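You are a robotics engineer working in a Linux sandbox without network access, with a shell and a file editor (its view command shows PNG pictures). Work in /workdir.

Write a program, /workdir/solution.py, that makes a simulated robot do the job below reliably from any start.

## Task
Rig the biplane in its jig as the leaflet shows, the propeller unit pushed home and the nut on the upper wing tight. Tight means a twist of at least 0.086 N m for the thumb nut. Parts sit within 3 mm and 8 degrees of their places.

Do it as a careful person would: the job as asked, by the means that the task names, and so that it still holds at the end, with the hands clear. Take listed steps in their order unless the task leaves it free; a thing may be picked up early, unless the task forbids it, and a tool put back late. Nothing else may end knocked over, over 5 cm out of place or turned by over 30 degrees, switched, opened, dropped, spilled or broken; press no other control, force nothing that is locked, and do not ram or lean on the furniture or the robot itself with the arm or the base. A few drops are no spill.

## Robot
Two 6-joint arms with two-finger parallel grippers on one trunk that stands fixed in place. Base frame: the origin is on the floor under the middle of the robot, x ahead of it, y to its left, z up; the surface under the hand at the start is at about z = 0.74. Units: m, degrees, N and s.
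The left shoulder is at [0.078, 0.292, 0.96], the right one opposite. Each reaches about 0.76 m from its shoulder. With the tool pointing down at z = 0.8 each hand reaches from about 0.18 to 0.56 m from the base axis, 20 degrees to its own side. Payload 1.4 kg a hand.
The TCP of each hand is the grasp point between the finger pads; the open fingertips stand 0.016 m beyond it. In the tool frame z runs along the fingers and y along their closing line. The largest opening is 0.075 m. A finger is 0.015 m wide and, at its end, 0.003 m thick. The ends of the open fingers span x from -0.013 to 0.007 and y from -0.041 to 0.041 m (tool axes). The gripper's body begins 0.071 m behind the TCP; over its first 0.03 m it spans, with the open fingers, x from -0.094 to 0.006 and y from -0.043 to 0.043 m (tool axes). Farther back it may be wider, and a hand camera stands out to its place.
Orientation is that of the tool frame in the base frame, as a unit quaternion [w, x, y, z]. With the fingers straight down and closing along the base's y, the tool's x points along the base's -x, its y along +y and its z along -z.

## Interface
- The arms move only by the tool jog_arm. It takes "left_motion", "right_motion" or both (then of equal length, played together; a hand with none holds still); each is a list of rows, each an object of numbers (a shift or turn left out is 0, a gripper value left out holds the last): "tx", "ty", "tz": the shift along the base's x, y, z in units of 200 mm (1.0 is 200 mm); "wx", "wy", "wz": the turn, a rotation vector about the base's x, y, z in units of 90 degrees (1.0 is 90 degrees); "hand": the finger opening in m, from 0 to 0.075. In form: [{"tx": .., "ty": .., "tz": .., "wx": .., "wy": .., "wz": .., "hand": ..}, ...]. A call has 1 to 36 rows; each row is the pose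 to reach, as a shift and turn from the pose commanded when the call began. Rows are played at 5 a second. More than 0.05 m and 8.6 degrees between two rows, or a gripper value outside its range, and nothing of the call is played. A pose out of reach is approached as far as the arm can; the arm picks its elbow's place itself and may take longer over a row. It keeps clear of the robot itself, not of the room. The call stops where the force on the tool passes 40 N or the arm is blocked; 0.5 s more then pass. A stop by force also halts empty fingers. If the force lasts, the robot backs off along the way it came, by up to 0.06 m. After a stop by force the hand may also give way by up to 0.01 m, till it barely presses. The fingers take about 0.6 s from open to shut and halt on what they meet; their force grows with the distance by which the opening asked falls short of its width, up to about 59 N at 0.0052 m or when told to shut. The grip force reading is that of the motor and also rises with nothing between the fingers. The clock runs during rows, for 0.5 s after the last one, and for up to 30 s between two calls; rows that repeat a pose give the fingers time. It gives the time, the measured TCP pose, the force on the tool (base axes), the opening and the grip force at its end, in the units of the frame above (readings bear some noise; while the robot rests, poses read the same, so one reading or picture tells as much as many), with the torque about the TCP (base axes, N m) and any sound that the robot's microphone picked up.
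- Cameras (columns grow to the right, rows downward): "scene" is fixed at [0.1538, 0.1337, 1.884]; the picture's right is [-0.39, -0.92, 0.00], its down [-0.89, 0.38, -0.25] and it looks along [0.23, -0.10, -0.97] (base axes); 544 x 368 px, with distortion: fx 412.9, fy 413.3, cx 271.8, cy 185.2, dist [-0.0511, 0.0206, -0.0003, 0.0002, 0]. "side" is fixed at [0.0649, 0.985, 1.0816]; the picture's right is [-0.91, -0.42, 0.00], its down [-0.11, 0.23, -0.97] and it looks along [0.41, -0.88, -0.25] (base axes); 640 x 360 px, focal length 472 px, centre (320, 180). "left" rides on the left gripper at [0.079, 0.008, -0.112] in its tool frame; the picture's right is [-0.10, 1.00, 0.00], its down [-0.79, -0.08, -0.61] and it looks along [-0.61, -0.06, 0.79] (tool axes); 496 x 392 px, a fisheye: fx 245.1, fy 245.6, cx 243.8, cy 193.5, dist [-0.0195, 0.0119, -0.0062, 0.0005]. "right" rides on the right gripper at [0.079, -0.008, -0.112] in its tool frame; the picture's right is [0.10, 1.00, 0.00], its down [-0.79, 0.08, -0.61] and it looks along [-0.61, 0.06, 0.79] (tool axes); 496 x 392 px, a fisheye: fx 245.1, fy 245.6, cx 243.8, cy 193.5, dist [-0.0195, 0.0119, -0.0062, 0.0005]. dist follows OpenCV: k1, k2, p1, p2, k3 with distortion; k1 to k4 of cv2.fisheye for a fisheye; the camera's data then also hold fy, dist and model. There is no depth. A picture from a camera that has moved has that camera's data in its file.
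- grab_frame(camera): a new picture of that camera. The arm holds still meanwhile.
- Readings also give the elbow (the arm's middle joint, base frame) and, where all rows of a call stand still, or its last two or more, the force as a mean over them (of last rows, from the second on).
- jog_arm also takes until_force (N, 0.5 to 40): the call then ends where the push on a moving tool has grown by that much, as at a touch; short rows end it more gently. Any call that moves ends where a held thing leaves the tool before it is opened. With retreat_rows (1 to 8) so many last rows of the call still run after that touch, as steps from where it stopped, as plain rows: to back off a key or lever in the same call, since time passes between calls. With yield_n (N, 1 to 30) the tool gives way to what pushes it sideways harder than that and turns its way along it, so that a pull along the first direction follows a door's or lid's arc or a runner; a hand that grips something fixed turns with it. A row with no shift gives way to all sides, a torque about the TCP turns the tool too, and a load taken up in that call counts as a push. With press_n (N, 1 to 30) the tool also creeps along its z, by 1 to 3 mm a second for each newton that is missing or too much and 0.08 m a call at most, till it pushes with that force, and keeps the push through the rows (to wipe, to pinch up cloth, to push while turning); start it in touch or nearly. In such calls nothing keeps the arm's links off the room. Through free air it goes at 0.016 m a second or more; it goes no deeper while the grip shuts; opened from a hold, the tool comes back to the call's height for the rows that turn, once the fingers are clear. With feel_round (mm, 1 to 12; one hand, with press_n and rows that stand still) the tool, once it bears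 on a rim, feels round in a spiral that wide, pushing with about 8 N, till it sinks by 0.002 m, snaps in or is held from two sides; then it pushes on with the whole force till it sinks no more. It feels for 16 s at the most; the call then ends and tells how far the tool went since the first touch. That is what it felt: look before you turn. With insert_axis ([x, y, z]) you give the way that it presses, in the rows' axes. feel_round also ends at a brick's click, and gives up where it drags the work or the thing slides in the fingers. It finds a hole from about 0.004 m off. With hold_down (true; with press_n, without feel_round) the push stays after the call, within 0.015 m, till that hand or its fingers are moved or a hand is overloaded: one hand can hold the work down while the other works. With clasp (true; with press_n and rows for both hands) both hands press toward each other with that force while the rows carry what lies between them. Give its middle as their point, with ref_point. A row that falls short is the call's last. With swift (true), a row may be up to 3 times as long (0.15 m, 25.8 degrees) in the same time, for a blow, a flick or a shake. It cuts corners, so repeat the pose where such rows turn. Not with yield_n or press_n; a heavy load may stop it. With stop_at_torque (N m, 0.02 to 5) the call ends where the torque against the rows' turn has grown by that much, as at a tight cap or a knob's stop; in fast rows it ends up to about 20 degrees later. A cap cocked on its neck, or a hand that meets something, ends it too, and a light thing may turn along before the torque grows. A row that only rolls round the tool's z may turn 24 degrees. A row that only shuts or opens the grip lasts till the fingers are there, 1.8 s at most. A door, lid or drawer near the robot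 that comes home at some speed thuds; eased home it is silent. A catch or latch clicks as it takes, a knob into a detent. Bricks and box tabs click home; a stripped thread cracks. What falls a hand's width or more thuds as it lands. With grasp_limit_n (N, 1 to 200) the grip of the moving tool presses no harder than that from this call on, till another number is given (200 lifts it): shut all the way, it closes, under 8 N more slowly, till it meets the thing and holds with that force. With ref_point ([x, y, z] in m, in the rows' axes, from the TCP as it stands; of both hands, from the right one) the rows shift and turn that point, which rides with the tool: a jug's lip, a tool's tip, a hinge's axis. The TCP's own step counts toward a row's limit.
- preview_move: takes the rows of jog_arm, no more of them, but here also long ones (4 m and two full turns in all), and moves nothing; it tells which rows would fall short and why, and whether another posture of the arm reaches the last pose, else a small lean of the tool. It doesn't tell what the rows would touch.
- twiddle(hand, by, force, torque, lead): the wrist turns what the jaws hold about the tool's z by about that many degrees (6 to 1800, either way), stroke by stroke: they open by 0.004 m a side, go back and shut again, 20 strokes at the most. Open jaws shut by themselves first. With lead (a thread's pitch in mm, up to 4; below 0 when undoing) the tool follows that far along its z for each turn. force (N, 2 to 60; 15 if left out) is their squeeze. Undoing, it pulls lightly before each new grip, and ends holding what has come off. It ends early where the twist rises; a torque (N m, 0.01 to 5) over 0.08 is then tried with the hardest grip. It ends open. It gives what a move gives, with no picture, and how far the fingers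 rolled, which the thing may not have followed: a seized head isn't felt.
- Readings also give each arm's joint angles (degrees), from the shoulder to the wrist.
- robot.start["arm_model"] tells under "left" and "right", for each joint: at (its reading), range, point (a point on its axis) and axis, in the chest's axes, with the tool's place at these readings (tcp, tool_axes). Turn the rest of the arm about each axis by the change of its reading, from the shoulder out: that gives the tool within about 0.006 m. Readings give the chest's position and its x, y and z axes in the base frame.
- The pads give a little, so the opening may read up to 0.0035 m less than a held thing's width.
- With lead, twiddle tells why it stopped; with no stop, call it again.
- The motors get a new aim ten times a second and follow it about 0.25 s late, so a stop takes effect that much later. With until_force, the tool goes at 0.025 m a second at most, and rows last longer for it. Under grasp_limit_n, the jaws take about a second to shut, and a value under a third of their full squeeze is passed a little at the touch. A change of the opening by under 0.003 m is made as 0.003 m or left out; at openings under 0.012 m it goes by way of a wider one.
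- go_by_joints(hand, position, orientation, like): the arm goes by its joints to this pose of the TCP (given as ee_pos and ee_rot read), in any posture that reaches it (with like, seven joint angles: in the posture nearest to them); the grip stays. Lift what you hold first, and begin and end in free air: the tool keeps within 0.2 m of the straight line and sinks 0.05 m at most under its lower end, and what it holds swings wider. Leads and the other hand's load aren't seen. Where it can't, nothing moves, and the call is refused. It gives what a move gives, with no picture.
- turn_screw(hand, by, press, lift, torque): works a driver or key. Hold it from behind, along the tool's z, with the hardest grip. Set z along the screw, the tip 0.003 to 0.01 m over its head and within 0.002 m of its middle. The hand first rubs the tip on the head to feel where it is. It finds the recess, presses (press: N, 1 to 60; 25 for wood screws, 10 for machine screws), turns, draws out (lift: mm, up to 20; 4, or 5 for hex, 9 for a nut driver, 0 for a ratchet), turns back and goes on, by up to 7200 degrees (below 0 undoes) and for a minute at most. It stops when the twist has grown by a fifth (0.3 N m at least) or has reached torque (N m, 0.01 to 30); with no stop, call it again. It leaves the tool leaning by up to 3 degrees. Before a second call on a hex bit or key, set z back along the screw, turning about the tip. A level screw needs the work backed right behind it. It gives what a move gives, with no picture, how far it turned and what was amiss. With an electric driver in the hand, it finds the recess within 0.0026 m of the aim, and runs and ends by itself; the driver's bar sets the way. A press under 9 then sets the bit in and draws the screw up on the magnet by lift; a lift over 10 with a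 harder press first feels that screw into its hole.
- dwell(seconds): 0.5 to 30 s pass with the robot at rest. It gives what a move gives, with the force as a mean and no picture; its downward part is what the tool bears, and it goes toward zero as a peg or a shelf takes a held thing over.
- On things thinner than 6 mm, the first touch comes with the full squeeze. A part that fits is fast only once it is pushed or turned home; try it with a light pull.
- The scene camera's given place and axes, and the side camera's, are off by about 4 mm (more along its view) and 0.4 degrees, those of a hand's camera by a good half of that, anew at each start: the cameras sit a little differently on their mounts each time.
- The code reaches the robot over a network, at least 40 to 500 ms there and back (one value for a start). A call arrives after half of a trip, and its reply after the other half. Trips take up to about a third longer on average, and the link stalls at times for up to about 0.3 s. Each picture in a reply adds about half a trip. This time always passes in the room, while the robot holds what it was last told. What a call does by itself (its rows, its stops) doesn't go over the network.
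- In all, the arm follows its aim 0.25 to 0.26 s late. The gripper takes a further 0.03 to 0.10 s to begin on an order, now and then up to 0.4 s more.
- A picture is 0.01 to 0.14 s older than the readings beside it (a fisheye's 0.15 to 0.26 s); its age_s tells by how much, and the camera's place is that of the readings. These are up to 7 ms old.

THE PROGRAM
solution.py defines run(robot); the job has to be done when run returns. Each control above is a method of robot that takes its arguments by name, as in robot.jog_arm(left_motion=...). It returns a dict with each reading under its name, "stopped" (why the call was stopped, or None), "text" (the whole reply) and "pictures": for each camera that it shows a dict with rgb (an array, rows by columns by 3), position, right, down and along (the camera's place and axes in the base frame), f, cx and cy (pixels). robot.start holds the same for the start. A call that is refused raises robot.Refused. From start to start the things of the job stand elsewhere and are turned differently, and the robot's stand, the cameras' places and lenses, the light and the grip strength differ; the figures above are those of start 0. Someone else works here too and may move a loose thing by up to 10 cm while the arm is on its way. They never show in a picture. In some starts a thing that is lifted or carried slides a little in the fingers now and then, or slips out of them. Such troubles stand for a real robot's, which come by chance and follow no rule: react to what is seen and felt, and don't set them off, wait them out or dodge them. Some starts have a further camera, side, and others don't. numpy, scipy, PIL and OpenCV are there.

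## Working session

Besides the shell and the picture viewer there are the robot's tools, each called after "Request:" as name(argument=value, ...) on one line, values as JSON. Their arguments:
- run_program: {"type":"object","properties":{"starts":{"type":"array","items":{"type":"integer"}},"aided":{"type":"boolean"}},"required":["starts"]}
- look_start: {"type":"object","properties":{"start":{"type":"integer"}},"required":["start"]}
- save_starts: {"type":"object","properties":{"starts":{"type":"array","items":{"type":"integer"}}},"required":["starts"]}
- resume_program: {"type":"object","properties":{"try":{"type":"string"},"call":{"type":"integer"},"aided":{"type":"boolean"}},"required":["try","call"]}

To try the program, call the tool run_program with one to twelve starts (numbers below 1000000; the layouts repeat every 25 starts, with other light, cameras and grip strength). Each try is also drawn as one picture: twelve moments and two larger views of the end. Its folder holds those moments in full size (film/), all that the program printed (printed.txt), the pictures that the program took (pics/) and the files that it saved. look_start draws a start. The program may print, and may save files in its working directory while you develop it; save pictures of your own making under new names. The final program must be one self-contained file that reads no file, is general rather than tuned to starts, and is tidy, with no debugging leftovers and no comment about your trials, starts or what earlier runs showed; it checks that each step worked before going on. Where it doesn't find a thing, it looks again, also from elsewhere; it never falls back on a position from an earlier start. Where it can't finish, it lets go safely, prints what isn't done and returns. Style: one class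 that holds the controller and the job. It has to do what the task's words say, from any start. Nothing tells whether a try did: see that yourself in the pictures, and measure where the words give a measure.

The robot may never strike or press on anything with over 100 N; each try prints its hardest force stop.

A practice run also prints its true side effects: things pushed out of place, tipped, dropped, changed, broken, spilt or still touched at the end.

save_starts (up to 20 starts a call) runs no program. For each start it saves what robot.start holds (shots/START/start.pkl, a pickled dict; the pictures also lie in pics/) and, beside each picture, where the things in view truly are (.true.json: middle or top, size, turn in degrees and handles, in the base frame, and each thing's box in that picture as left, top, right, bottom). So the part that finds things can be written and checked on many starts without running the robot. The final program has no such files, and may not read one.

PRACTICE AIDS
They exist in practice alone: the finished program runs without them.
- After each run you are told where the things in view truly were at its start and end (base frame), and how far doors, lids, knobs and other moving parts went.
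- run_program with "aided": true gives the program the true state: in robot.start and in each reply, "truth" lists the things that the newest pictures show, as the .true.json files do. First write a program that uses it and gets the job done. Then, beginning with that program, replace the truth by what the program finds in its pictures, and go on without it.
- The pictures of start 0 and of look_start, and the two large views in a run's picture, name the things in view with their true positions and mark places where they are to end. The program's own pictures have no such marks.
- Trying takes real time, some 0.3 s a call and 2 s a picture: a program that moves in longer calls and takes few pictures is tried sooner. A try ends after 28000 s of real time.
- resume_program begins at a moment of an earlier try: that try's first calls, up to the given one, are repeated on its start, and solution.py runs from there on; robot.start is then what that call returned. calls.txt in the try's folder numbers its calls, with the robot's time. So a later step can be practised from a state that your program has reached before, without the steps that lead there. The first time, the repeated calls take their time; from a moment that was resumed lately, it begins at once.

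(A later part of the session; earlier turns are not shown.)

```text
truly, at the end (base frame, m): lower wing middle [0.465, 0.015, 0.79], turned -90.0 degrees; upper wing middle [0.461, 0.016, 0.841], turned -90.0 degrees; tailplane middle [0.581, 0.015, 0.814], turned -90.0 degrees; fuselage middle [0.504, 0.015, 0.802], turned -91.0 degrees; wing strut middle [0.464, 0.111, 0.815], turned -90.0 degrees; wing strut middle [0.462, -0.081, 0.815], turned -90.0 degrees; wing pylon middle [0.462, 0.016, 0.828], turned -91.0 degrees; tail fin middle [0.586, 0.014, 0.829], turned -91.0 degrees; propeller unit middle [0.397, 0.016, 0.8], turned -91.0 degrees; thumb nut middle [0.452, 0.016, 0.849], turned -146.0 degrees; mailing box lid flap middle [0.3, -0.531, 0.741], turned to 0.0 degrees (shut 90.0, open 0.0); mailing box left lid wing middle [0.191, -0.621, 0.741], turned to 0.0 degrees (shut 90.0, open 0.0); mailing box lid middle [0.3, -0.623, 0.741], turned to 0.0 degrees (shut 90.0, open 0.0); mailing box right lid wing middle [0.409, -0.621, 0.741], turned to 0.0 degrees (shut 90.0, open 0.0); mailing box left back ear middle [0.181, -0.721, 0.741], turned to 0.0 degrees (shut 90.0, open 0.0)
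truly, parts that move: mailing box lid flap turns from 90 (shut) to 0 (open) degrees: 0 at the start, 0 to 0 on the way, 0 at the end; mailing box left lid wing turns from 90 (shut) to 0 (open) degrees: 0 at the start, 0 to 0 on the way, 0 at the end; mailing box lid turns from 90 (shut) to 0 (open) degrees: 0 at the start, 0 to 0 on the way, 0 at the end; mailing box right lid wing turns from 90 (shut) to 0 (open) degrees: 0 at the start, 0 to 0 on the way, 0 at the end; mailing box left back ear turns from 90 (shut) to 0 (open) degrees: 0 at the start, 0 to 0 on the way, 0 at the end; pendant lamp rocker turns from -7 (shut) to 7 (open) degrees: 7 at the start, 7 to 7 on the way, 7 at the end; mailing box right back ear turns from 90 (shut) to 0 (open) degrees: 0 at the start, 0 to 0 on the way, 0 at the end; mailing box back wall turns from 90 (shut) to 0 (open) degrees: -0 at the start, -0 to -0 on the way, -0 at the end

start 708: the program ran to its end; ended at 1984 s after 976 calls; force stops 0; side effects: none; picture: runs/049_start708/film.png
truly, at the start (base frame, m): lower wing middle [0.395, 0.32, 0.76], turned -90.0 degrees; upper wing middle [0.477, 0.32, 0.757], turned -90.0 degrees; tailplane middle [0.557, 0.32, 0.756], turned -90.0 degrees; fuselage middle [0.505, -0.194, 0.775], turned -174.0 degrees; wing strut middle [0.537, -0.314, 0.775], turned -90.0 degrees; wing strut middle [0.537, -0.35, 0.775], turned -90.0 degrees; wing pylon middle [0.342, -0.168, 0.751], turned 8.0 degrees; tail fin middle [0.542, -0.386, 0.77], turned -90.0 degrees; propeller unit middle [0.411, -0.35, 0.771], turned -90.0 degrees; thumb nut middle [0.357, -0.391, 0.746], turned 140.0 degrees; mailing box lid flap middle [0.3, -0.531, 0.741], turned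 to 0.0 degrees (shut 90.0, open 0.0); mailing box lid middle [0.3, -0.623, 0.741], turned to 0.0 degrees (shut 90.0, open 0.0); mailing box left lid wing middle [0.191, -0.62, 0.741], turned to 0.0 degrees (shut 90.0, open 0.0); mailing box right lid wing middle [0.409, -0.62, 0.741], turned to 0.0 degrees (shut 90.0, open 0.0); mailing box back wall middle [0.3, -0.72, 0.741], turned to -0.0 degrees (shut 90.0, open 0.0); mailing box left back ear middle [0.181, -0.72, 0.741], turned to 0.0 degrees (shut 90.0, open 0.0)
truly, at the end (base frame, m): lower wing middle [0.465, 0.016, 0.79], turned -90.0 degrees; upper wing middle [0.462, 0.016, 0.841], turned -90.0 degrees; tailplane middle [0.581, 0.015, 0.814], turned -91.0 degrees; fuselage middle [0.504, 0.015, 0.802], turned -91.0 degrees; wing strut middle [0.464, 0.111, 0.815], turned -90.0 degrees; wing strut middle [0.464, -0.081, 0.815], turned -90.0 degrees; wing pylon middle [0.462, 0.016, 0.828], turned 88.0 degrees; tail fin middle [0.586, 0.015, 0.829], turned -90.0 degrees; propeller unit middle [0.397, 0.016, 0.8], turned -91.0 degrees; thumb nut middle [0.453, 0.016, 0.849], turned -10.0 degrees; mailing box lid flap middle [0.3, -0.531, 0.741], turned to 0.0 degrees (shut 90.0, open 0.0); mailing box left lid wing middle [0.191, -0.62, 0.741], turned to 0.0 degrees (shut 90.0, open 0.0); mailing box lid middle [0.3, -0.623, 0.741], turned to 0.0 degrees (shut 90.0, open 0.0); mailing box right lid wing middle [0.409, -0.62, 0.741], turned to 0.0 degrees (shut 90.0, open 0.0); mailing box left back ear middle [0.181, -0.72, 0.741], turned to 0.0 degrees (shut 90.0, open 0.0)
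truly, parts that move: mailing box lid flap turns from 90 (shut) to 0 (open) degrees: 0 at the start, 0 to 0 on the way, 0 at the end; mailing box lid turns from 90 (shut) to 0 (open) degrees: 0 at the start, 0 to 0 on the way, 0 at the end; mailing box left lid wing turns from 90 (shut) to 0 (open) degrees: 0 at the start, 0 to 0 on the way, 0 at the end; mailing box right lid wing turns from 90 (shut) to 0 (open) degrees: 0 at the start, 0 to 0 on the way, 0 at the end; mailing box back wall turns from 90 (shut) to 0 (open) degrees: -0 at the start, -0 to -0 on the way, -0 at the end; mailing box left back ear turns from 90 (shut) to 0 (open) degrees: 0 at the start, 0 to 0 on the way, 0 at the end; pendant lamp rocker turns from -7 (shut) to 7 (open) degrees: 7 at the start, 7 to 7 on the way, 7 at the end; mailing box right back ear turns from 90 (shut) to 0 (open) degrees: 0 at the start, 0 to 0 on the way, 0 at the end

start 709: the program ran to its end; ended at 1714 s after 892 calls; force stops 0; side effects: none; picture: runs/049_start709/film.png
truly, at the start (base frame, m): lower wing middle [0.395, 0.27, 0.76], turned -90.0 degrees; upper wing middle [0.477, 0.27, 0.757], turned -90.0 degrees; tailplane middle [0.557, 0.27, 0.756], turned -90.0 degrees; fuselage middle [0.547, 0.071, 0.775], turned -98.0 degrees; wing strut middle [0.537, -0.364, 0.775], turned -90.0 degrees; wing strut middle [0.537, -0.4, 0.775], turned -90.0 degrees; wing pylon middle [0.615, -0.305, 0.751], turned -146.0 degrees; tail fin middle [0.542, -0.436, 0.77], turned -90.0 degrees; propeller unit middle [0.411, -0.4, 0.771], turned -90.0 degrees; thumb nut middle [0.56, -0.174, 0.746], turned 9.0 degrees; mailing box lid flap middle [0.3, -0.581, 0.741], turned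 to 0.0 degrees (shut 90.0, open 0.0); mailing box left lid wing middle [0.191, -0.671, 0.741], turned to 0.0 degrees (shut 90.0, open 0.0); mailing box lid middle [0.3, -0.673, 0.741], turned to 0.0 degrees (shut 90.0, open 0.0); mailing box right lid wing middle [0.409, -0.671, 0.741], turned to 0.0 degrees (shut 90.0, open 0.0); mailing box left back ear middle [0.181, -0.771, 0.741], turned to 0.0 degrees (shut 90.0, open 0.0); mailing box back wall middle [0.3, -0.77, 0.741], turned to -0.0 degrees (shut 90.0, open 0.0)
truly, at the end (base frame, m): lower wing middle [0.465, -0.035, 0.79], turned -90.0 degrees; upper wing middle [0.461, -0.035, 0.841], turned -91.0 degrees; tailplane middle [0.58, -0.035, 0.814], turned -91.0 degrees; fuselage middle [0.503, -0.035, 0.802], turned -91.0 degrees; wing strut middle [0.463, 0.061, 0.815], turned -90.0 degrees; wing strut middle [0.462, -0.13, 0.815], turned -90.0 degrees; wing pylon middle [0.461, -0.035, 0.828], turned -91.0 degrees; tail fin middle [0.585, -0.036, 0.829], turned -90.0 degrees; propeller unit middle [0.396, -0.034, 0.8], turned -91.0 degrees; thumb nut middle [0.452, -0.034, 0.849], turned -33.0 degrees; mailing box lid flap middle [0.3, -0.581, 0.741], turned to 0.0 degrees (shut 90.0, open 0.0); mailing box left lid wing middle [0.191, -0.671, 0.741], turned to 0.0 degrees (shut 90.0, open 0.0); mailing box lid middle [0.3, -0.673, 0.741], turned to 0.0 degrees (shut 90.0, open 0.0)
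truly, parts that move: mailing box lid flap turns from 90 (shut) to 0 (open) degrees: 0 at the start, 0 to 0 on the way, 0 at the end; mailing box left lid wing turns from 90 (shut) to 0 (open) degrees: 0 at the start, 0 to 0 on the way, 0 at the end; mailing box lid turns from 90 (shut) to 0 (open) degrees: 0 at the start, 0 to 0 on the way, 0 at the end; mailing box right lid wing turns from 90 (shut) to 0 (open) degrees: 0 at the start, 0 to 0 on the way, 0 at the end; mailing box left back ear turns from 90 (shut) to 0 (open) degrees: 0 at the start, 0 to 0 on the way, 0 at the end; mailing box back wall turns from 90 (shut) to 0 (open) degrees: -0 at the start, -0 to -0 on the way, -0 at the end; pendant lamp rocker turns from -7 (shut) to 7 (open) degrees: 7 at the start, 7 to 7 on the way, 7 at the end; ceiling lamp rocker turns from -7 (shut) to 7 (open) degrees: 7 at the start, 7 to 7 on the way, 7 at the end

start 712: the program ran to its end; ended at 876 s after 270 calls; force stops 0; side effects: none; picture: runs/049_start712/film.png
truly, at the start (base frame, m): lower wing middle [0.395, 0.27, 0.76], turned -90.0 degrees; upper wing middle [0.477, 0.27, 0.757], turned -90.0 degrees; tailplane middle [0.557, 0.27, 0.756], turned -90.0 degrees; fuselage middle [0.489, -0.032, 0.798], turned 143.0 degrees; wing strut middle [0.537, -0.364, 0.775], turned -90.0 degrees; wing strut middle [0.537, -0.4, 0.775], turned -90.0 degrees; wing pylon middle [0.658, -0.287, 0.751], turned 58.0 degrees; tail fin middle [0.542, -0.436, 0.77], turned -90.0 degrees; propeller unit middle [0.411, -0.4, 0.771], turned -90.0 degrees; thumb nut middle [0.356, -0.164, 0.746], turned -123.0 degrees; mailing box lid flap middle [0.3, -0.581, 0.741], turned to 0.0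 degrees (shut 90.0, open 0.0); mailing box left lid wing middle [0.191, -0.671, 0.741], turned to 0.0 degrees (shut 90.0, open 0.0); mailing box lid middle [0.3, -0.673, 0.741], turned to 0.0 degrees (shut 90.0, open 0.0); mailing box right lid wing middle [0.409, -0.671, 0.741], turned to 0.0 degrees (shut 90.0, open 0.0); mailing box left back ear middle [0.181, -0.771, 0.741], turned to 0.0 degrees (shut 90.0, open 0.0); mailing box back wall middle [0.3, -0.77, 0.741], turned to -0.0 degrees (shut 90.0, open 0.0)
truly, at the end (base frame, m): lower wing middle [0.395, 0.27, 0.76], turned -90.0 degrees; upper wing middle [0.477, 0.27, 0.757], turned -90.0 degrees; tailplane middle [0.557, 0.27, 0.756], turned -90.0 degrees; fuselage middle [0.363, -0.162, 0.774], turned 20.0 degrees; wing strut middle [0.537, -0.364, 0.775], turned -90.0 degrees; wing strut middle [0.537, -0.4, 0.775], turned -90.0 degrees; wing pylon middle [0.658, -0.287, 0.751], turned 58.0 degrees; tail fin middle [0.542, -0.436, 0.77], turned -90.0 degrees; propeller unit middle [0.411, -0.4, 0.771], turned -90.0 degrees; thumb nut middle [0.356, -0.164, 0.746], turned -123.0 degrees; mailing box lid flap middle [0.3, -0.581, 0.741], turned to 0.0 degrees (shut 90.0, open 0.0); mailing box left lid wing middle [0.191, -0.671, 0.741], turned to 0.0 degrees (shut 90.0, open 0.0); mailing box lid middle [0.3, -0.673, 0.741], turned to 0.0 degrees (shut 90.0, open 0.0)
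truly, parts that move: mailing box lid flap turns from 90 (shut) to 0 (open) degrees: 0 at the start, 0 to 0 on the way, 0 at the end; mailing box left lid wing turns from 90 (shut) to 0 (open) degrees: 0 at the start, 0 to 0 on the way, 0 at the end; mailing box lid turns from 90 (shut) to 0 (open) degrees: 0 at the start, 0 to 0 on the way, 0 at the end; mailing box right lid wing turns from 90 (shut) to 0 (open) degrees: 0 at the start, 0 to 0 on the way, 0 at the end; mailing box left back ear turns from 90 (shut) to 0 (open) degrees: 0 at the start, 0 to 0 on the way, 0 at the end; mailing box back wall turns from 90 (shut) to 0 (open) degrees: -0 at the start, -0 to -0 on the way, -0 at the end; mailing box right back ear turns from 90 (shut) to 0 (open) degrees: 0 at the start, 0 to 0 on the way, 0 at the end; mailing box right side turns from 90 (shut) to 0 (open) degrees: 0 at the start, 0 to 0 on the way, 0 at the end
Not done: lower wing not fitted, fuselage not fitted, tailplane not fitted, fin not fitted, propeller not fitted, pylon not fitted, left strut not fitted, right strut not fitted, upper wing not fitted, nut not fitted, nut not tight, the nut wasn't found

start 713: the program ran to its end; ended at 2672 s after 1086 calls; force stops 0; side effects: none; picture: runs/049_start713/film.png
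truly, at the start (base frame, m): lower wing middle [0.395, 0.32, 0.76], turned -90.0 degrees; upper wing middle [0.477, 0.32, 0.757], turned -90.0 degrees; tailplane middle [0.557, 0.32, 0.756], turned -90.0 degrees; fuselage middle [0.422, -0.041, 0.778], turned 164.0 degrees; wing strut middle [0.537, -0.314, 0.775], turned -90.0 degrees; wing strut middle [0.537, -0.35, 0.775], turned -90.0 degrees; wing pylon middle [0.585, -0.437, 0.751], turned 86.0 degrees; tail fin middle [0.542, -0.386, 0.77], turned -90.0 degrees; propeller unit middle [0.412, -0.351, 0.771], turned -86.0 degrees; thumb nut middle [0.749, -0.238, 0.746], turned -54.0 degrees; mailing box lid flap middle [0.3, -0.531, 0.741], turned to 0.0 degrees (shut 90.0, open 0.0); mailing box left lid wing middle [0.191, -0.621, 0.741], turned to 0.0 degrees (shut 90.0, open 0.0); mailing box lid middle [0.3, -0.623, 0.741], turned to 0.0 degrees (shut 90.0, open 0.0); mailing box right lid wing middle [0.409, -0.621, 0.741], turned to 0.0 degrees (shut 90.0, open 0.0); mailing box left back ear middle [0.181, -0.721, 0.741], turned to 0.0 degrees (shut 90.0, open 0.0); mailing box back wall middle [0.3, -0.72, 0.741], turned to -0.0 degrees (shut 90.0, open 0.0)
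truly, at the end (base frame, m): lower wing middle [0.465, 0.015, 0.79], turned -90.0 degrees; upper wing middle [0.462, 0.015, 0.841], turned -90.0 degrees; tailplane middle [0.582, 0.015, 0.814], turned -90.0 degrees; fuselage middle [0.504, 0.015, 0.802], turned -90.0 degrees; wing strut middle [0.464, 0.111, 0.815], turned -90.0 degrees; wing strut middle [0.464, -0.081, 0.815], turned -90.0 degrees; wing pylon middle [0.462, 0.016, 0.828], turned -91.0 degrees; tail fin middle [0.586, 0.015, 0.829], turned -90.0 degrees; propeller unit middle [0.397, 0.016, 0.8], turned -91.0 degrees; thumb nut middle [0.453, 0.016, 0.849], turned -71.0 degrees; mailing box lid flap middle [0.3, -0.531, 0.741], turned to 0.0 degrees (shut 90.0, open 0.0); mailing box left lid wing middle [0.191, -0.621, 0.741], turned to 0.0 degrees (shut 90.0, open 0.0); mailing box lid middle [0.3, -0.623, 0.741], turned to 0.0 degrees (shut 90.0, open 0.0); mailing box right lid wing middle [0.409, -0.621, 0.741], turned to 0.0 degrees (shut 90.0, open 0.0); mailing box left back ear middle [0.181, -0.721, 0.741], turned to 0.0 degrees (shut 90.0, open 0.0)
truly, parts that move: mailing box lid flap turns from 90 (shut) to 0 (open) degrees: 0 at the start, 0 to 0 on the way, 0 at the end; mailing box left lid wing turns from 90 (shut) to 0 (open) degrees: 0 at the start, 0 to 0 on the way, 0 at the end; mailing box lid turns from 90 (shut) to 0 (open) degrees: 0 at the start, 0 to 0 on the way, 0 at the end; mailing box right lid wing turns from 90 (shut) to 0 (open) degrees: 0 at the start, 0 to 0 on the way, 0 at the end; mailing box left back ear turns from 90 (shut) to 0 (open) degrees: 0 at the start, 0 to 0 on the way, 0 at the end; mailing box back wall turns from 90 (shut) to 0 (open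) degrees: -0 at the start, -0 to -0 on the way, -0 at the end; pendant lamp rocker turns from -7 (shut) to 7 (open) degrees: 7 at the start, 7 to 7 on the way, 7 at the end; mailing box right back ear turns from 90 (shut) to 0 (open) degrees: 0 at the start, 0 to 0 on the way, 0 at the end

start 718: the program ran to its end; ended at 1670 s after 849 calls; force stops 0; side effects: none; picture: runs/049_start718/film.png
truly, at the start (base frame, m): lower wing middle [0.345, 0.42, 0.76], turned -90.0 degrees; upper wing middle [0.427, 0.42, 0.757], turned -90.0 degrees; tailplane middle [0.507, 0.42, 0.756], turned -90.0 degrees; fuselage middle [0.408, 0.111, 0.78], turned -63.0 degrees; wing strut middle [0.487, -0.214, 0.775], turned -90.0 degrees; wing strut middle [0.487, -0.25, 0.775], turned -90.0 degrees; wing pylon middle [0.662, -0.315, 0.751], turned -169.0 degrees; tail fin middle [0.492, -0.286, 0.77], turned -90.0 degrees; propeller unit middle [0.361, -0.25, 0.771], turned -90.0 degrees; thumb nut middle [0.606, -0.061, 0.746], turned -63.0 degrees; mailing box lid flap middle [0.25, -0.431, 0.741], turned to 0.0 degrees (shut 90.0, open 0.0); mailing box lid middle [0.25, -0.523, 0.741], turned to 0.0 degrees (shut 90.0, open 0.0); mailing box right lid wing middle [0.359, -0.52, 0.741], turned to 0.0 degrees (shut 90.0, open 0.0); mailing box left lid wing middle [0.141, -0.52, 0.741], turned to 0.0 degrees (shut 90.0, open 0.0); mailing box back wall middle [0.25, -0.62, 0.741], turned to -0.0 degrees (shut 90.0, open 0.0); mailing box right back ear middle [0.369, -0.62, 0.741], turned to 0.0 degrees (shut 90.0, open 0.0)
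truly, at the end (base frame, m): lower wing middle [0.415, 0.116, 0.79], turned -90.0 degrees; upper wing middle [0.412, 0.116, 0.841], turned -90.0 degrees; tailplane middle [0.531, 0.115, 0.814], turned -90.0 degrees; fuselage middle [0.454, 0.115, 0.802], turned -90.0 degrees; wing strut middle [0.414, 0.211, 0.815], turned -90.0 degrees; wing strut middle [0.414, 0.02, 0.815], turned -90.0 degrees; wing pylon middle [0.412, 0.116, 0.828], turned -90.0 degrees; tail fin middle [0.536, 0.115, 0.829], turned -90.0 degrees; propeller unit middle [0.347, 0.116, 0.8], turned -90.0 degrees; thumb nut middle [0.403, 0.116, 0.849], turned -129.0 degrees; mailing box lid flap middle [0.25, -0.431, 0.741], turned to 0.0 degrees (shut 90.0, open 0.0); mailing box left lid wing middle [0.141, -0.52, 0.741], turned to 0.0 degrees (shut 90.0, open 0.0); mailing box lid middle [0.25, -0.523, 0.741], turned to 0.0 degrees (shut 90.0, open 0.0); mailing box right lid wing middle [0.359, -0.52, 0.741], turned to 0.0 degrees (shut 90.0, open 0.0); mailing box left back ear middle [0.131, -0.621, 0.741], turned to 0.0 degrees (shut 90.0, open 0.0); mailing box back wall middle [0.25, -0.62, 0.741], turned to -0.0 degrees (shut 90.0, open 0.0)
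truly, parts that move: mailing box lid flap turns from 90 (shut) to 0 (open) degrees: 0 at the start, 0 to 0 on the way, 0 at the end; mailing box lid turns from 90 (shut) to 0 (open) degrees: 0 at the start, 0 to 0 on the way, 0 at the end; mailing box right lid wing turns from 90 (shut) to 0 (open) degrees: 0 at the start, 0 to 0 on the way, 0 at the end; mailing box left lid wing turns from 90 (shut) to 0 (open) degrees: 0 at the start, 0 to 0 on the way, 0 at the end; mailing box back wall turns from 90 (shut) to 0 (open) degrees: -0 at the start, -0 to -0 on the way, -0 at the end; mailing box right back ear turns from 90 (shut) to 0 (open) degrees: 0 at the start, 0 to 0 on the way, 0 at the end; mailing box left back ear turns from 90 (shut) to 0 (open) degrees: 0 at the start, 0 to 0 on the way, 0 at the end; pendant lamp rocker turns from -7 (shut) to 7 (open) degrees: 7 at the start, 7 to 7 on the way, 7 at the end

start 720: the program ran to its end; ended at 1854 s after 885 calls; force stops 0; side effects: none; picture: runs/049_start720/film.png
truly, at the start (base frame, m): lower wing middle [0.395, 0.22, 0.76], turned -90.0 degrees; upper wing middle [0.477, 0.22, 0.757], turned -90.0 degrees; tailplane middle [0.557, 0.22, 0.756], turned -90.0 degrees; fuselage middle [0.421, -0.061, 0.778], turned 90.0 degrees; wing strut middle [0.537, -0.414, 0.775], turned -90.0 degrees; wing strut middle [0.537, -0.45, 0.775], turned -90.0 degrees; wing pylon middle [0.362, -0.129, 0.751], turned -18.0 degrees; tail fin middle [0.542, -0.486, 0.77], turned -90.0 degrees; propeller unit middle [0.411, -0.45, 0.771], turned -90.0 degrees; thumb nut middle [0.357, -0.173, 0.746], turned 4.0 degrees; mailing box lid flap middle [0.3, -0.631, 0.741], turned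 to 0.0 degrees (shut 90.0, open 0.0); mailing box left lid wing middle [0.191, -0.721, 0.741], turned to 0.0 degrees (shut 90.0, open 0.0); mailing box lid middle [0.3, -0.723, 0.741], turned to 0.0 degrees (shut 90.0, open 0.0); mailing box right lid wing middle [0.409, -0.721, 0.741], turned to 0.0 degrees (shut 90.0, open 0.0); mailing box left back ear middle [0.181, -0.821, 0.741], turned to 0.0 degrees (shut 90.0, open 0.0); mailing box back wall middle [0.3, -0.82, 0.741], turned to -0.0 degrees (shut 90.0, open 0.0)
truly, at the end (base frame, m): lower wing middle [0.465, -0.085, 0.79], turned -90.0 degrees; upper wing middle [0.461, -0.084, 0.841], turned -90.0 degrees; tailplane middle [0.58, -0.085, 0.814], turned -91.0 degrees; fuselage middle [0.503, -0.085, 0.802], turned -90.0 degrees; wing strut middle [0.463, 0.011, 0.815], turned -90.0 degrees; wing strut middle [0.462, -0.181, 0.815], turned -90.0 degrees; wing pylon middle [0.461, -0.084, 0.828], turned -91.0 degrees; tail fin middle [0.585, -0.085, 0.829], turned -90.0 degrees; propeller unit middle [0.396, -0.084, 0.8], turned -90.0 degrees; thumb nut middle [0.451, -0.084, 0.849], turned -51.0 degrees; mailing box lid flap middle [0.3, -0.631, 0.741], turned to 0.0 degrees (shut 90.0, open 0.0); mailing box left lid wing middle [0.191, -0.721, 0.741], turned to 0.0 degrees (shut 90.0, open 0.0)
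truly, parts that move: mailing box lid flap turns from 90 (shut) to 0 (open) degrees: 0 at the start, 0 to 0 on the way, 0 at the end; mailing box left lid wing turns from 90 (shut) to 0 (open) degrees: 0 at the start, 0 to 0 on the way, 0 at the end; mailing box lid turns from 90 (shut) to 0 (open) degrees: 0 at the start, 0 to 0 on the way, 0 at the end; mailing box right lid wing turns from 90 (shut) to 0 (open) degrees: 0 at the start, 0 to 0 on the way, 0 at the end; mailing box left back ear turns from 90 (shut) to 0 (open) degrees: 0 at the start, 0 to 0 on the way, 0 at the end; mailing box back wall turns from 90 (shut) to 0 (open) degrees: -0 at the start, -0 to -0 on the way, -0 at the end; pendant lamp rocker turns from -7 (shut) to 7 (open) degrees: 7 at the start, 7 to 7 on the way, 7 at the end; ceiling lamp rocker turns from -7 (shut) to 7 (open) degrees: 7 at the start, 7 to 7 on the way, 7 at the end

start 721: the program ran to its end; ended at 1981 s after 987 calls; force stops 0; side effects: none; picture: runs/049_start721/film.png
truly, at the start (base frame, m): lower wing middle [0.395, 0.22, 0.76], turned -90.0 degrees; upper wing middle [0.477, 0.22, 0.757], turned -90.0 degrees; tailplane middle [0.557, 0.22, 0.756], turned -90.0 degrees; fuselage middle [0.533, -0.162, 0.789], turned 53.0 degrees; wing strut middle [0.537, -0.414, 0.775], turned -90.0 degrees; wing strut middle [0.537, -0.45, 0.775], turned -90.0 degrees; wing pylon middle [0.362, -0.19, 0.751], turned -179.0 degrees; tail fin middle [0.542, -0.486, 0.77], turned -90.0 degrees; propeller unit middle [0.411, -0.45, 0.771], turned -90.0 degrees; thumb nut middle [0.623, -0.315, 0.746], turned 43.0 degrees; mailing box lid flap middle [0.3, -0.631, 0.741], turned to 0.0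 degrees (shut 90.0, open 0.0); mailing box left lid wing middle [0.191, -0.721, 0.741], turned to 0.0 degrees (shut 90.0, open 0.0); mailing box lid middle [0.3, -0.723, 0.741], turned to 0.0 degrees (shut 90.0, open 0.0); mailing box right lid wing middle [0.409, -0.721, 0.741], turned to 0.0 degrees (shut 90.0, open 0.0); mailing box left back ear middle [0.181, -0.821, 0.741], turned to 0.0 degrees (shut 90.0, open 0.0); mailing box back wall middle [0.3, -0.82, 0.741], turned to -0.0 degrees (shut 90.0, open 0.0)
truly, at the end (base frame, m): lower wing middle [0.465, -0.085, 0.79], turned -90.0 degrees; upper wing middle [0.461, -0.085, 0.841], turned -90.0 degrees; tailplane middle [0.58, -0.085, 0.814], turned -91.0 degrees; fuselage middle [0.503, -0.085, 0.802], turned -90.0 degrees; wing strut middle [0.463, 0.011, 0.815], turned -90.0 degrees; wing strut middle [0.463, -0.181, 0.815], turned -90.0 degrees; wing pylon middle [0.461, -0.085, 0.828], turned -91.0 degrees; tail fin middle [0.585, -0.085, 0.829], turned -90.0 degrees; propeller unit middle [0.396, -0.084, 0.8], turned -91.0 degrees; thumb nut middle [0.451, -0.085, 0.849], turned 54.0 degrees; mailing box lid flap middle [0.3, -0.631, 0.741], turned to 0.0 degrees (shut 90.0, open 0.0); mailing box left lid wing middle [0.191, -0.721, 0.741], turned to 0.0 degrees (shut 90.0, open 0.0)
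truly, parts that move: mailing box lid flap turns from 90 (shut) to 0 (open) degrees: 0 at the start, 0 to 0 on the way, 0 at the end; mailing box left lid wing turns from 90 (shut) to 0 (open) degrees: 0 at the start, 0 to 0 on the way, 0 at the end; mailing box lid turns from 90 (shut) to 0 (open) degrees: 0 at the start, 0 to 0 on the way, 0 at the end; mailing box right lid wing turns from 90 (shut) to 0 (open) degrees: 0 at the start, 0 to 0 on the way, 0 at the end; mailing box left back ear turns from 90 (shut) to 0 (open) degrees: 0 at the start, 0 to 0 on the way, 0 at the end; mailing box back wall turns from 90 (shut) to 0 (open) degrees: -0 at the start, -0 to -0 on the way, -0 at the end; pendant lamp rocker turns from -7 (shut) to 7 (open) degrees: 7 at the start, 7 to 7 on the way, 7 at the end; mailing box right back ear turns from 90 (shut) to 0 (open) degrees: 0 at the start, 0 to 0 on the way, 0 at the end

start 724: the program ran to its end; ended at 2328 s after 1593 calls; force stops 0; side effects: none; picture: runs/049_start724/film.png
truly, at the start (base frame, m): lower wing middle [0.395, 0.42, 0.76], turned -90.0 degrees; upper wing middle [0.477, 0.42, 0.757], turned -90.0 degrees; tailplane middle [0.557, 0.42, 0.756], turned -90.0 degrees; fuselage middle [0.396, 0.064, 0.773], turned -153.0 degrees; wing strut middle [0.537, -0.214, 0.775], turned -90.0 degrees; wing strut middle [0.537, -0.25, 0.775], turned -90.0 degrees; wing pylon middle [0.48, -0.11, 0.756], turned 105.0 degrees; tail fin middle [0.542, -0.286, 0.77], turned -90.0 degrees; propeller unit middle [0.473, -0.253, 0.756], turned -71.0 degrees; thumb nut middle [0.649, -0.16, 0.746], turned -149.0 degrees; mailing box lid flap middle [0.3, -0.431, 0.741], turned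 to 0.0 degrees (shut 90.0, open 0.0); mailing box lid middle [0.3, -0.523, 0.741], turned to 0.0 degrees (shut 90.0, open 0.0); mailing box left lid wing middle [0.191, -0.521, 0.741], turned to 0.0 degrees (shut 90.0, open 0.0); mailing box right lid wing middle [0.409, -0.521, 0.741], turned to 0.0 degrees (shut 90.0, open 0.0); mailing box back wall middle [0.3, -0.62, 0.741], turned to -0.0 degrees (shut 90.0, open 0.0); mailing box left back ear middle [0.181, -0.621, 0.741], turned to 0.0 degrees (shut 90.0, open 0.0)
truly, at the end (base frame, m): lower wing middle [0.465, 0.115, 0.79], turned -90.0 degrees; upper wing middle [0.477, 0.42, 0.757], turned -90.0 degrees; tailplane middle [0.581, 0.116, 0.814], turned -90.0 degrees; fuselage middle [0.504, 0.115, 0.802], turned -90.0 degrees; wing strut middle [0.537, -0.214, 0.775], turned -90.0 degrees; wing strut middle [0.537, -0.25, 0.775], turned -90.0 degrees; wing pylon middle [0.349, -0.008, 0.751], turned 101.0 degrees; tail fin middle [0.374, 0.292, 0.741], turned 157.0 degrees; propeller unit middle [0.473, -0.253, 0.756], turned -71.0 degrees; thumb nut middle [0.649, -0.16, 0.746], turned -149.0 degrees; mailing box lid flap middle [0.3, -0.431, 0.741], turned to 0.0 degrees (shut 90.0, open 0.0); mailing box left lid wing middle [0.191, -0.521, 0.741], turned to 0.0 degrees (shut 90.0, open 0.0); mailing box lid middle [0.3, -0.523, 0.741], turned to 0.0 degrees (shut 90.0, open 0.0); mailing box left back ear middle [0.181, -0.621, 0.741], turned to 0.0 degrees (shut 90.0, open 0.0); mailing box right lid wing middle [0.409, -0.521, 0.741], turned to 0.0 degrees (shut 90.0, open 0.0); mailing box back wall middle [0.3, -0.62, 0.741], turned to -0.0 degrees (shut 90.0, open 0.0)
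truly, parts that move: mailing box lid flap turns from 90 (shut) to 0 (open) degrees: 0 at the start, 0 to 0 on the way, 0 at the end; mailing box lid turns from 90 (shut) to 0 (open) degrees: 0 at the start, 0 to 0 on the way, 0 at the end; mailing box left lid wing turns from 90 (shut) to 0 (open) degrees: 0 at the start, 0 to 0 on the way, 0 at the end; mailing box right lid wing turns from 90 (shut) to 0 (open) degrees: 0 at the start, 0 to 0 on the way, 0 at the end; mailing box back wall turns from 90 (shut) to 0 (open) degrees: -0 at the start, -0 to -0 on the way, -0 at the end; mailing box left back ear turns from 90 (shut) to 0 (open) degrees: 0 at the start, 0 to 0 on the way, 0 at the end; mailing box right back ear turns from 90 (shut) to 0 (open) degrees: 0 at the start, 0 to 0 on the way, 0 at the end; ceiling lamp rocker turns from -7 (shut) to 7 (open) degrees: 7 at the start, 7 to 7 on the way, 7 at the end
Not done: fin not fitted, propeller not fitted, pylon not fitted, left strut not fitted, right strut not fitted, upper wing not fitted, nut not fitted, nut not tight, the fin didn't go in
```

```bash
cd /workdir; ls; wc -l src/*.py; ls runs | tail -15
```

```text
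__pycache__
build.py
fit.json
lib
pics
runs
shots
solution.py
src
start0
tools
v
   188 src/a_geometry.py
   271 src/b_models.py
   251 src/c_vision.py
    94 src/d_kit.py
   451 src/e_sense.py
   234 src/f_move.py
   668 src/g_hold.py
    87 src/g_nut.py
   286 src/h_job.py
   185 src/z_dev.py
  2715 total
048_start617
048_start622
048_start623
049_start700
049_start701
049_start705
049_start706
049_start708
049_start709
049_start712
049_start713
049_start718
049_start720
049_start721
049_start724
```

```bash
cd /workdir; cat src/h_job.py
```

```text
    # ---- taking stock

    def lay_out(self, origin):
        """Expects the fixtures and the parts in their holders as they belong round a jig at this pose."""
        for name, (_, place, shift, turn) in FIXTURES.items():
            self.put(name, origin @ pose(np.array(place) * MM), six((shift, shift, 0.1), (0.02, 0.02, turn)))
        for name, part in PARTS.items():
            if part.holder:
                self.put(name, self.home_of(name), six((5, 5, 0.3), (1, 1, 2)))

    def find_bench(self):
        """Finds the bench and its fixtures in the scene camera's picture."""
        shot, cell = self.shoot("scene"), 0.004
        floor = np.stack(np.meshgrid(np.arange(0, 1.1, cell), np.arange(-1, 1, cell), [TABLE], indexing="ij"), -1)[:, :, 0]
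        pixels = project(shot.lens, apply(inverse(self.where("scene")), floor)).astype(np.float32)
        above = chroma(tone(cv2.remap(shot.image, pixels, None, cv2.INTER_LINEAR, borderMode=cv2.BORDER_REPLICATE))).astype(np.float32)
        patch = np.stack(np.meshgrid(np.arange(-0.2, 0.2, cell), np.arange(-0.52, 0.54, cell), [0], indexing="ij"), -1)[:, :, 0]
        results = []
        for turn in np.arange(-20, 21, 2) * DEG:
            self.lay_out(turned(Z, turn))
            hit = cast(self.bodies()[0][:len(self.present)], pose((0, 0, 6)), unit(patch.reshape(-1, 3) - 6 * Z))
            colours = np.where(np.isnan(hit.colour), PAINTS["birch"], hit.colour).reshape(patch.shape)
            _, merit, _, (j, i) = cv2.minMaxLoc(cv2.matchTemplate(above, chroma(tone(colours)).astype(np.float32), cv2.TM_CCOEFF_NORMED))
            results.append((merit, turn, floor[i, j] - patch[0, 0]))
        _, turn, place = max(results, key=lambda result: result[0])
        self.lay_out(pose(place, turn * Z))
        self.balance(shot)
        self.forget("leaflet")
        for name in sorted(self.present, key=lambda name: name != "bench"):
            self.fit(shot, [name], 0.3)
        self.balance(shot)
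        self.find_leaflet(shot)
        gauge = self.slopes("jig")[[0, 1, 5]]
        gain = self.covariance @ gauge.T @ np.linalg.inv(gauge @ self.covariance @ gauge.T)
        self.covariance = self.covariance - 0.9999 * gain @ gauge @ self.covariance
        return shot

    def find_leaflet(self, shot):
        """Finds the leaflet, which stands somewhere behind the jig, by the bench that it hides."""
        self.forget("leaflet")
        hit = self.render(shot, 3)
        usable = (hit.body == self.present.index("bench")) & ~hit.vague
        green = hit.seen @ [-0.5, 1, -0.5]
        hidden = np.clip((np.percentile(green[usable], 65) - green) / 0.1 - 1, -1, 1) * usable
        places = self.where("jig") @ pose(self.rng.uniform((0.19, -0.2, 0), (0.3, 0.2, 0), (3000, 3)), self.rng.normal(size=(3000, 1)) * 3 * DEG * Z)
        outlines = project(shot.lens, apply(inverse(self.where("scene")) @ places, self.shapes["leaflet"].corners)) / 3
        merits = []
        for corners in outlines:
            covered = cv2.fillConvexPoly(np.zeros(hit.grid, np.float32), cv2.convexHull(np.int32(16 * corners)), 1, shift=4)
            merits.append(covered.ravel() @ hidden)
        self.put("leaflet", places[np.argmax(merits)], six((6, 6, 0.1), (0.3, 0.3, 2)))
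        self.fit(shot, ["leaflet"])

    def take_stock(self):
        """Finds all things and learns the arms' errors from a few views of the fixtures."""
        for hand in HANDS:
            self.resume(hand, PARKED * [np.sign(self.arms[hand].base[1, 3]), 1, 1, 1, 1, 1])
        shot = self.find_bench()
        for name, part in PARTS.items():
            if not part.holder:
                self.search(shot, name)
                self.unsure.add(name)
        for hand in HANDS:
            self.find_fingers(self.look(hand))
        for hand, fixtures in (("left", ("jig", "rack", "jig", "rack")), ("right", ("jig", "tray", "stand", "tray"))):
            for name, far in zip(fixtures, (0.32, 0.28, 0.24, 0.22)):
                if self.view(hand, self.middle(name), [name, hand + " tool"], distances=(far, far + 0.06)):
                    self.look(hand)
            self.park(hand)
        self.surveyed = True

    # ---- the job

    def nearer(self, point):
        """The hands, the one first whose shoulder is nearer to a point."""
        return sorted(HANDS, key=lambda hand: norm(self.arms[hand].base[:3, 3] - point))

    def inspect(self, name):
        """Has a close look at where a part is believed to be: at a sheet from above, at a nut on its side in profile.
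        Gives whether it is there."""
        rise = 0.3 if PARTS[name].holder and name not in self.fitted else -1
        for attempt in range(3):
            target, axis = self.middle(name), self.where(name)[:3, 2] * (X + Y) * (name == "nut")
            hand = next((hand for hand in self.nearer(target)
                         if self.clear(hand) and self.view(hand, target, [name], distances=(0.15, 0.28), across=axis, rise=rise)), None)
            if hand is None:
                return self.sees(self.look("scene"), name)
            shot = self.look(hand)
            if not self.sees(shot, name) or name in self.unsure | {"nut"} and name not in self.fitted and not attempt:
                if not self.search(shot, name, target):
                    return False
                if (self.fit(shot, [name], 0.4) or 0) < 0.4 or norm(self.middle(name) - target) > 0.03:
                    continue
            if self.doubt(name) < 1.5 * MM:
                return True
        return self.sees(self.look(hand), name)

    def find(self, name):
        """Makes sure where a loose part lies, looking all over the bench if need be."""
        if name in self.present and self.inspect(name):
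            return
        self.forget(name)
        self.unsure.add(name)
        for hand in HANDS:
            self.park(hand)
        if self.search(self.look("scene"), name) and self.inspect(name):
            return
        for y, x in itertools.product((0, -0.2, 0.2, -0.38, 0.38), (-0.06, 0.16)):
            self.forget(name)
            target = apply(self.where("jig"), (x, y, 0))
            hand = self.nearer(target)[0]
            if self.clear(hand) and self.view(hand, target, [hand + " tool"], distances=(0.25, 0.35)):
                if self.search(self.look(hand), name) and self.inspect(name):
                    return
        raise RuntimeError(f"the {name} wasn't found")

    def move(self, name, carry):
        """Takes a part and, if it is bound for a spot, puts it there."""
        hand = HANDS[carry.hand]
        if self.take(name, carry) and carry.goal == "spot" and not self.put_down(hand):
            self.set_aside(hand)

    def fetch(self, name):
        """Gets a part into a hand with a grip that suits its seat, by way of other places or grips if need be.  Gives the hand."""
        for _ in range(10):
            hand = self.holder(name)
            if hand and self.arms[hand].grip.tries:
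                return hand
            if not hand:
                self.find(name)
            carry = self.plan(name)
            if carry:
                self.move(name, carry)
            elif hand and PARTS[name].holder and self.allows(hand, self.seat_of(name) @ self.arms[hand].grip.end):
                return hand
            elif any(self.held()):
                self.set_aside(max(HANDS, key=lambda hand: (bool(self.arms[hand].load), self.arms[hand].load != name)))
            else:
                break
        raise RuntimeError(f"the {name} couldn't be gripped")

    def fit_in(self, hand):
        """Takes the part in a hand into its seat, with the other hand's help, and lets go."""
        arm, other = self.arms[hand], OTHER[hand]
        name, seat = arm.load, SEATS[arm.load]
        tries, arm.grip.tries = arm.grip.tries, 0
        self.note_seat(hand)
        if not (self.allows(hand, self.seat_of(name) @ arm.grip.end) and self.clear(hand)
                and self.travel(hand, self.reach(hand, self.aim(hand, seat.depth + 0.012)))):
            raise RuntimeError(f"there is no way to the seat of the {name}")
        arm.grip.tries = max(tries - 1, 0)
        self.look(hand)
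        self.watch(other, name)
        if not any([self.sees(shot, name) for shot in self.look_twice(hand)]):
            raise RuntimeError(f"the {name} can't be made out in the hand")
        retreat = self.guard(other, name) if len(seat.seesaw) and not self.arms[other].load else None
        if retreat is not None and self.doubt(name, seat.on) > 2 * MM:
            self.lift(other, retreat)
            self.watch(other, name)
            retreat = None
        self.checkpoint("ready " + name)
        if self.insert(hand):
            self.checkpoint("inserted " + name)
            self.let_go(hand, six(1, 1.5))
        elif self.height(name) > seat.depth - 1 * MM or self.draw_out(hand):
            self.slide(hand, self.aim(hand, seat.depth + 0.015))
        if retreat is not None:
            self.lift(other, retreat)
        if arm.load:
            raise RuntimeError(f"the {name} didn't go in")

    def mount(self, name):
        """Fits a part and checks that it is home."""
        hand = self.fetch(name)
        self.fit_in(hand)
        self.fitted.append(name)
        if not self.confirm(name, self.look_twice(hand)):
            raise RuntimeError(f"the {name} isn't home")
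        self.unsure.discard(name)
        if name == "propeller":
            self.push_home()
        if not self.is_level(1.5 * MM):
            raise RuntimeError("the plane doesn't rest in its jig")
        self.checkpoint("fitted " + name)

    def confirm(self, name, shots):
        """Whether some pictures or a closer look show a fitted part at home.  If not, it counts as loose again."""
        self.show(name, "confirm " + name)
        home = any(self.sees(shot, name) for shot in shots) and self.is_home(name) or self.inspect(name) and self.is_home(name, 1.5 * MM)
        if home:
            self.put(name, self.where(name), six(0.2, 0.3), SEATS[name].on)
        else:
            self.show(name, "DISPLACED " + name)
            self.fitted.remove(name)
            self.put(name, self.where(name), six(1, 1.5))
        return home

    def push_home(self):
        """Presses on the propeller's spinner till the cowling is at the nose."""
        for _ in range(3):
            if self.press("propeller", SPINNER, 15) and self.inspect("propeller") and self.is_within("propeller", 1.3 * MM):
                return
            self.show("propeller", "pressed")
        if not self.is_within("propeller", 2 * MM):
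            raise RuntimeError("the propeller isn't pushed home")

    def make_room(self):
        """Looks up the parts whose places are in doubt, and moves those that would be in the way later on, or out of reach."""
        for name in [name for name in PARTS if name in self.unsure and name not in self.fitted + self.held()]:
            for _ in range(4):
                self.find(name)
                carry = None if PARTS[name].holder else self.plan(name, early=True)
                if carry is None or carry.goal != "spot":
                    break
                self.move(name, carry)
            self.unsure.discard(name)

    def review(self):
        """Checks those fitted parts that could still be put right.  Gives whether all are home."""
        for hand in HANDS:
            if not self.park(hand):
                self.lift(hand)
        shots = [self.look(hand) for hand in HANDS if self.clear(hand) and self.view(hand, self.mouth("pylon"), self.fitted, distances=(0.22, 0.32))]
        count = len(self.fitted)
        for name in reversed(PARTS):
            if name in self.fitted and LOCKS.get(name) not in self.fitted and not (name == "nut" and self.turned > 2 * STROKE):
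                self.confirm(name, shots)
        return len(self.fitted) == count

    def carry_on(self, upset):
        """Does what is left of the job, after a check of the plane if something has gone wrong."""
        if not self.surveyed:
            self.take_stock()
            self.checkpoint("stock")
        if upset and self.fitted:
            self.review()
        for hand, arm in self.arms.items():
            if arm.load and not arm.grip.tries and not PARTS[arm.load].holder:
                self.set_aside(hand)
        for name in PARTS:
            if name not in self.fitted:
                self.make_room()
                self.mount(name)
        if not self.tight:
            self.tighten()
            self.checkpoint("tight")
        if not self.review():
            raise RuntimeError("a part has left its place")
        if not self.is_within("propeller", 1.3 * MM):
            self.push_home()

    def work(self):
        """Does the job, going on after mishaps, and leaves the hands empty and clear."""
        troubles = []
        while len(troubles) < 20 and not (troubles and troubles.count(troubles[-1]) > 6):
            try:
                self.carry_on(bool(troubles))
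                break
            except (RuntimeError, ValueError, self.robot.Refused) as trouble:
                log("TROUBLE", trouble if isinstance(trouble, RuntimeError) else traceback.format_exc())
                self.checkpoint("trouble")
                troubles.append(str(trouble))
        else:
            print("Not done:", ", ".join([f"{name} not fitted" for name in PARTS if name not in self.fitted] + ["nut not tight"] * (not self.tight) + troubles[-1:]))
        for hand in HANDS:
            self.put_away(hand)

    def put_away(self, hand):
        """Empties a hand and takes it clear of the work."""
        with contextlib.suppress(RuntimeError, ValueError, self.robot.Refused):
            if self.arms[hand].load:
                self.set_aside(hand)
        with contextlib.suppress(RuntimeError, ValueError, self.robot.Refused):
            if self.arms[hand].load:
                over = apply(self.where("jig"), (-0.06, 0.18 * np.sign(self.arms[hand].base[1, 3]), 0.15)) - self.middle(self.arms[hand].load)
                self.travel(hand, self.reach(hand, pose(over) @ self.where(hand + " tool")))
                self.slide(hand, pose((2 * MM - self.clearance(self.arms[hand].load)) * Z) @ self.where(hand + " tool"))
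                self.let_go(hand, six(3, 7))
        with contextlib.suppress(RuntimeError, ValueError, self.robot.Refused):
            if not self.park(hand):
                self.lift(hand)
                self.park(hand)


def run(robot):
    Rigger(robot).work()
```

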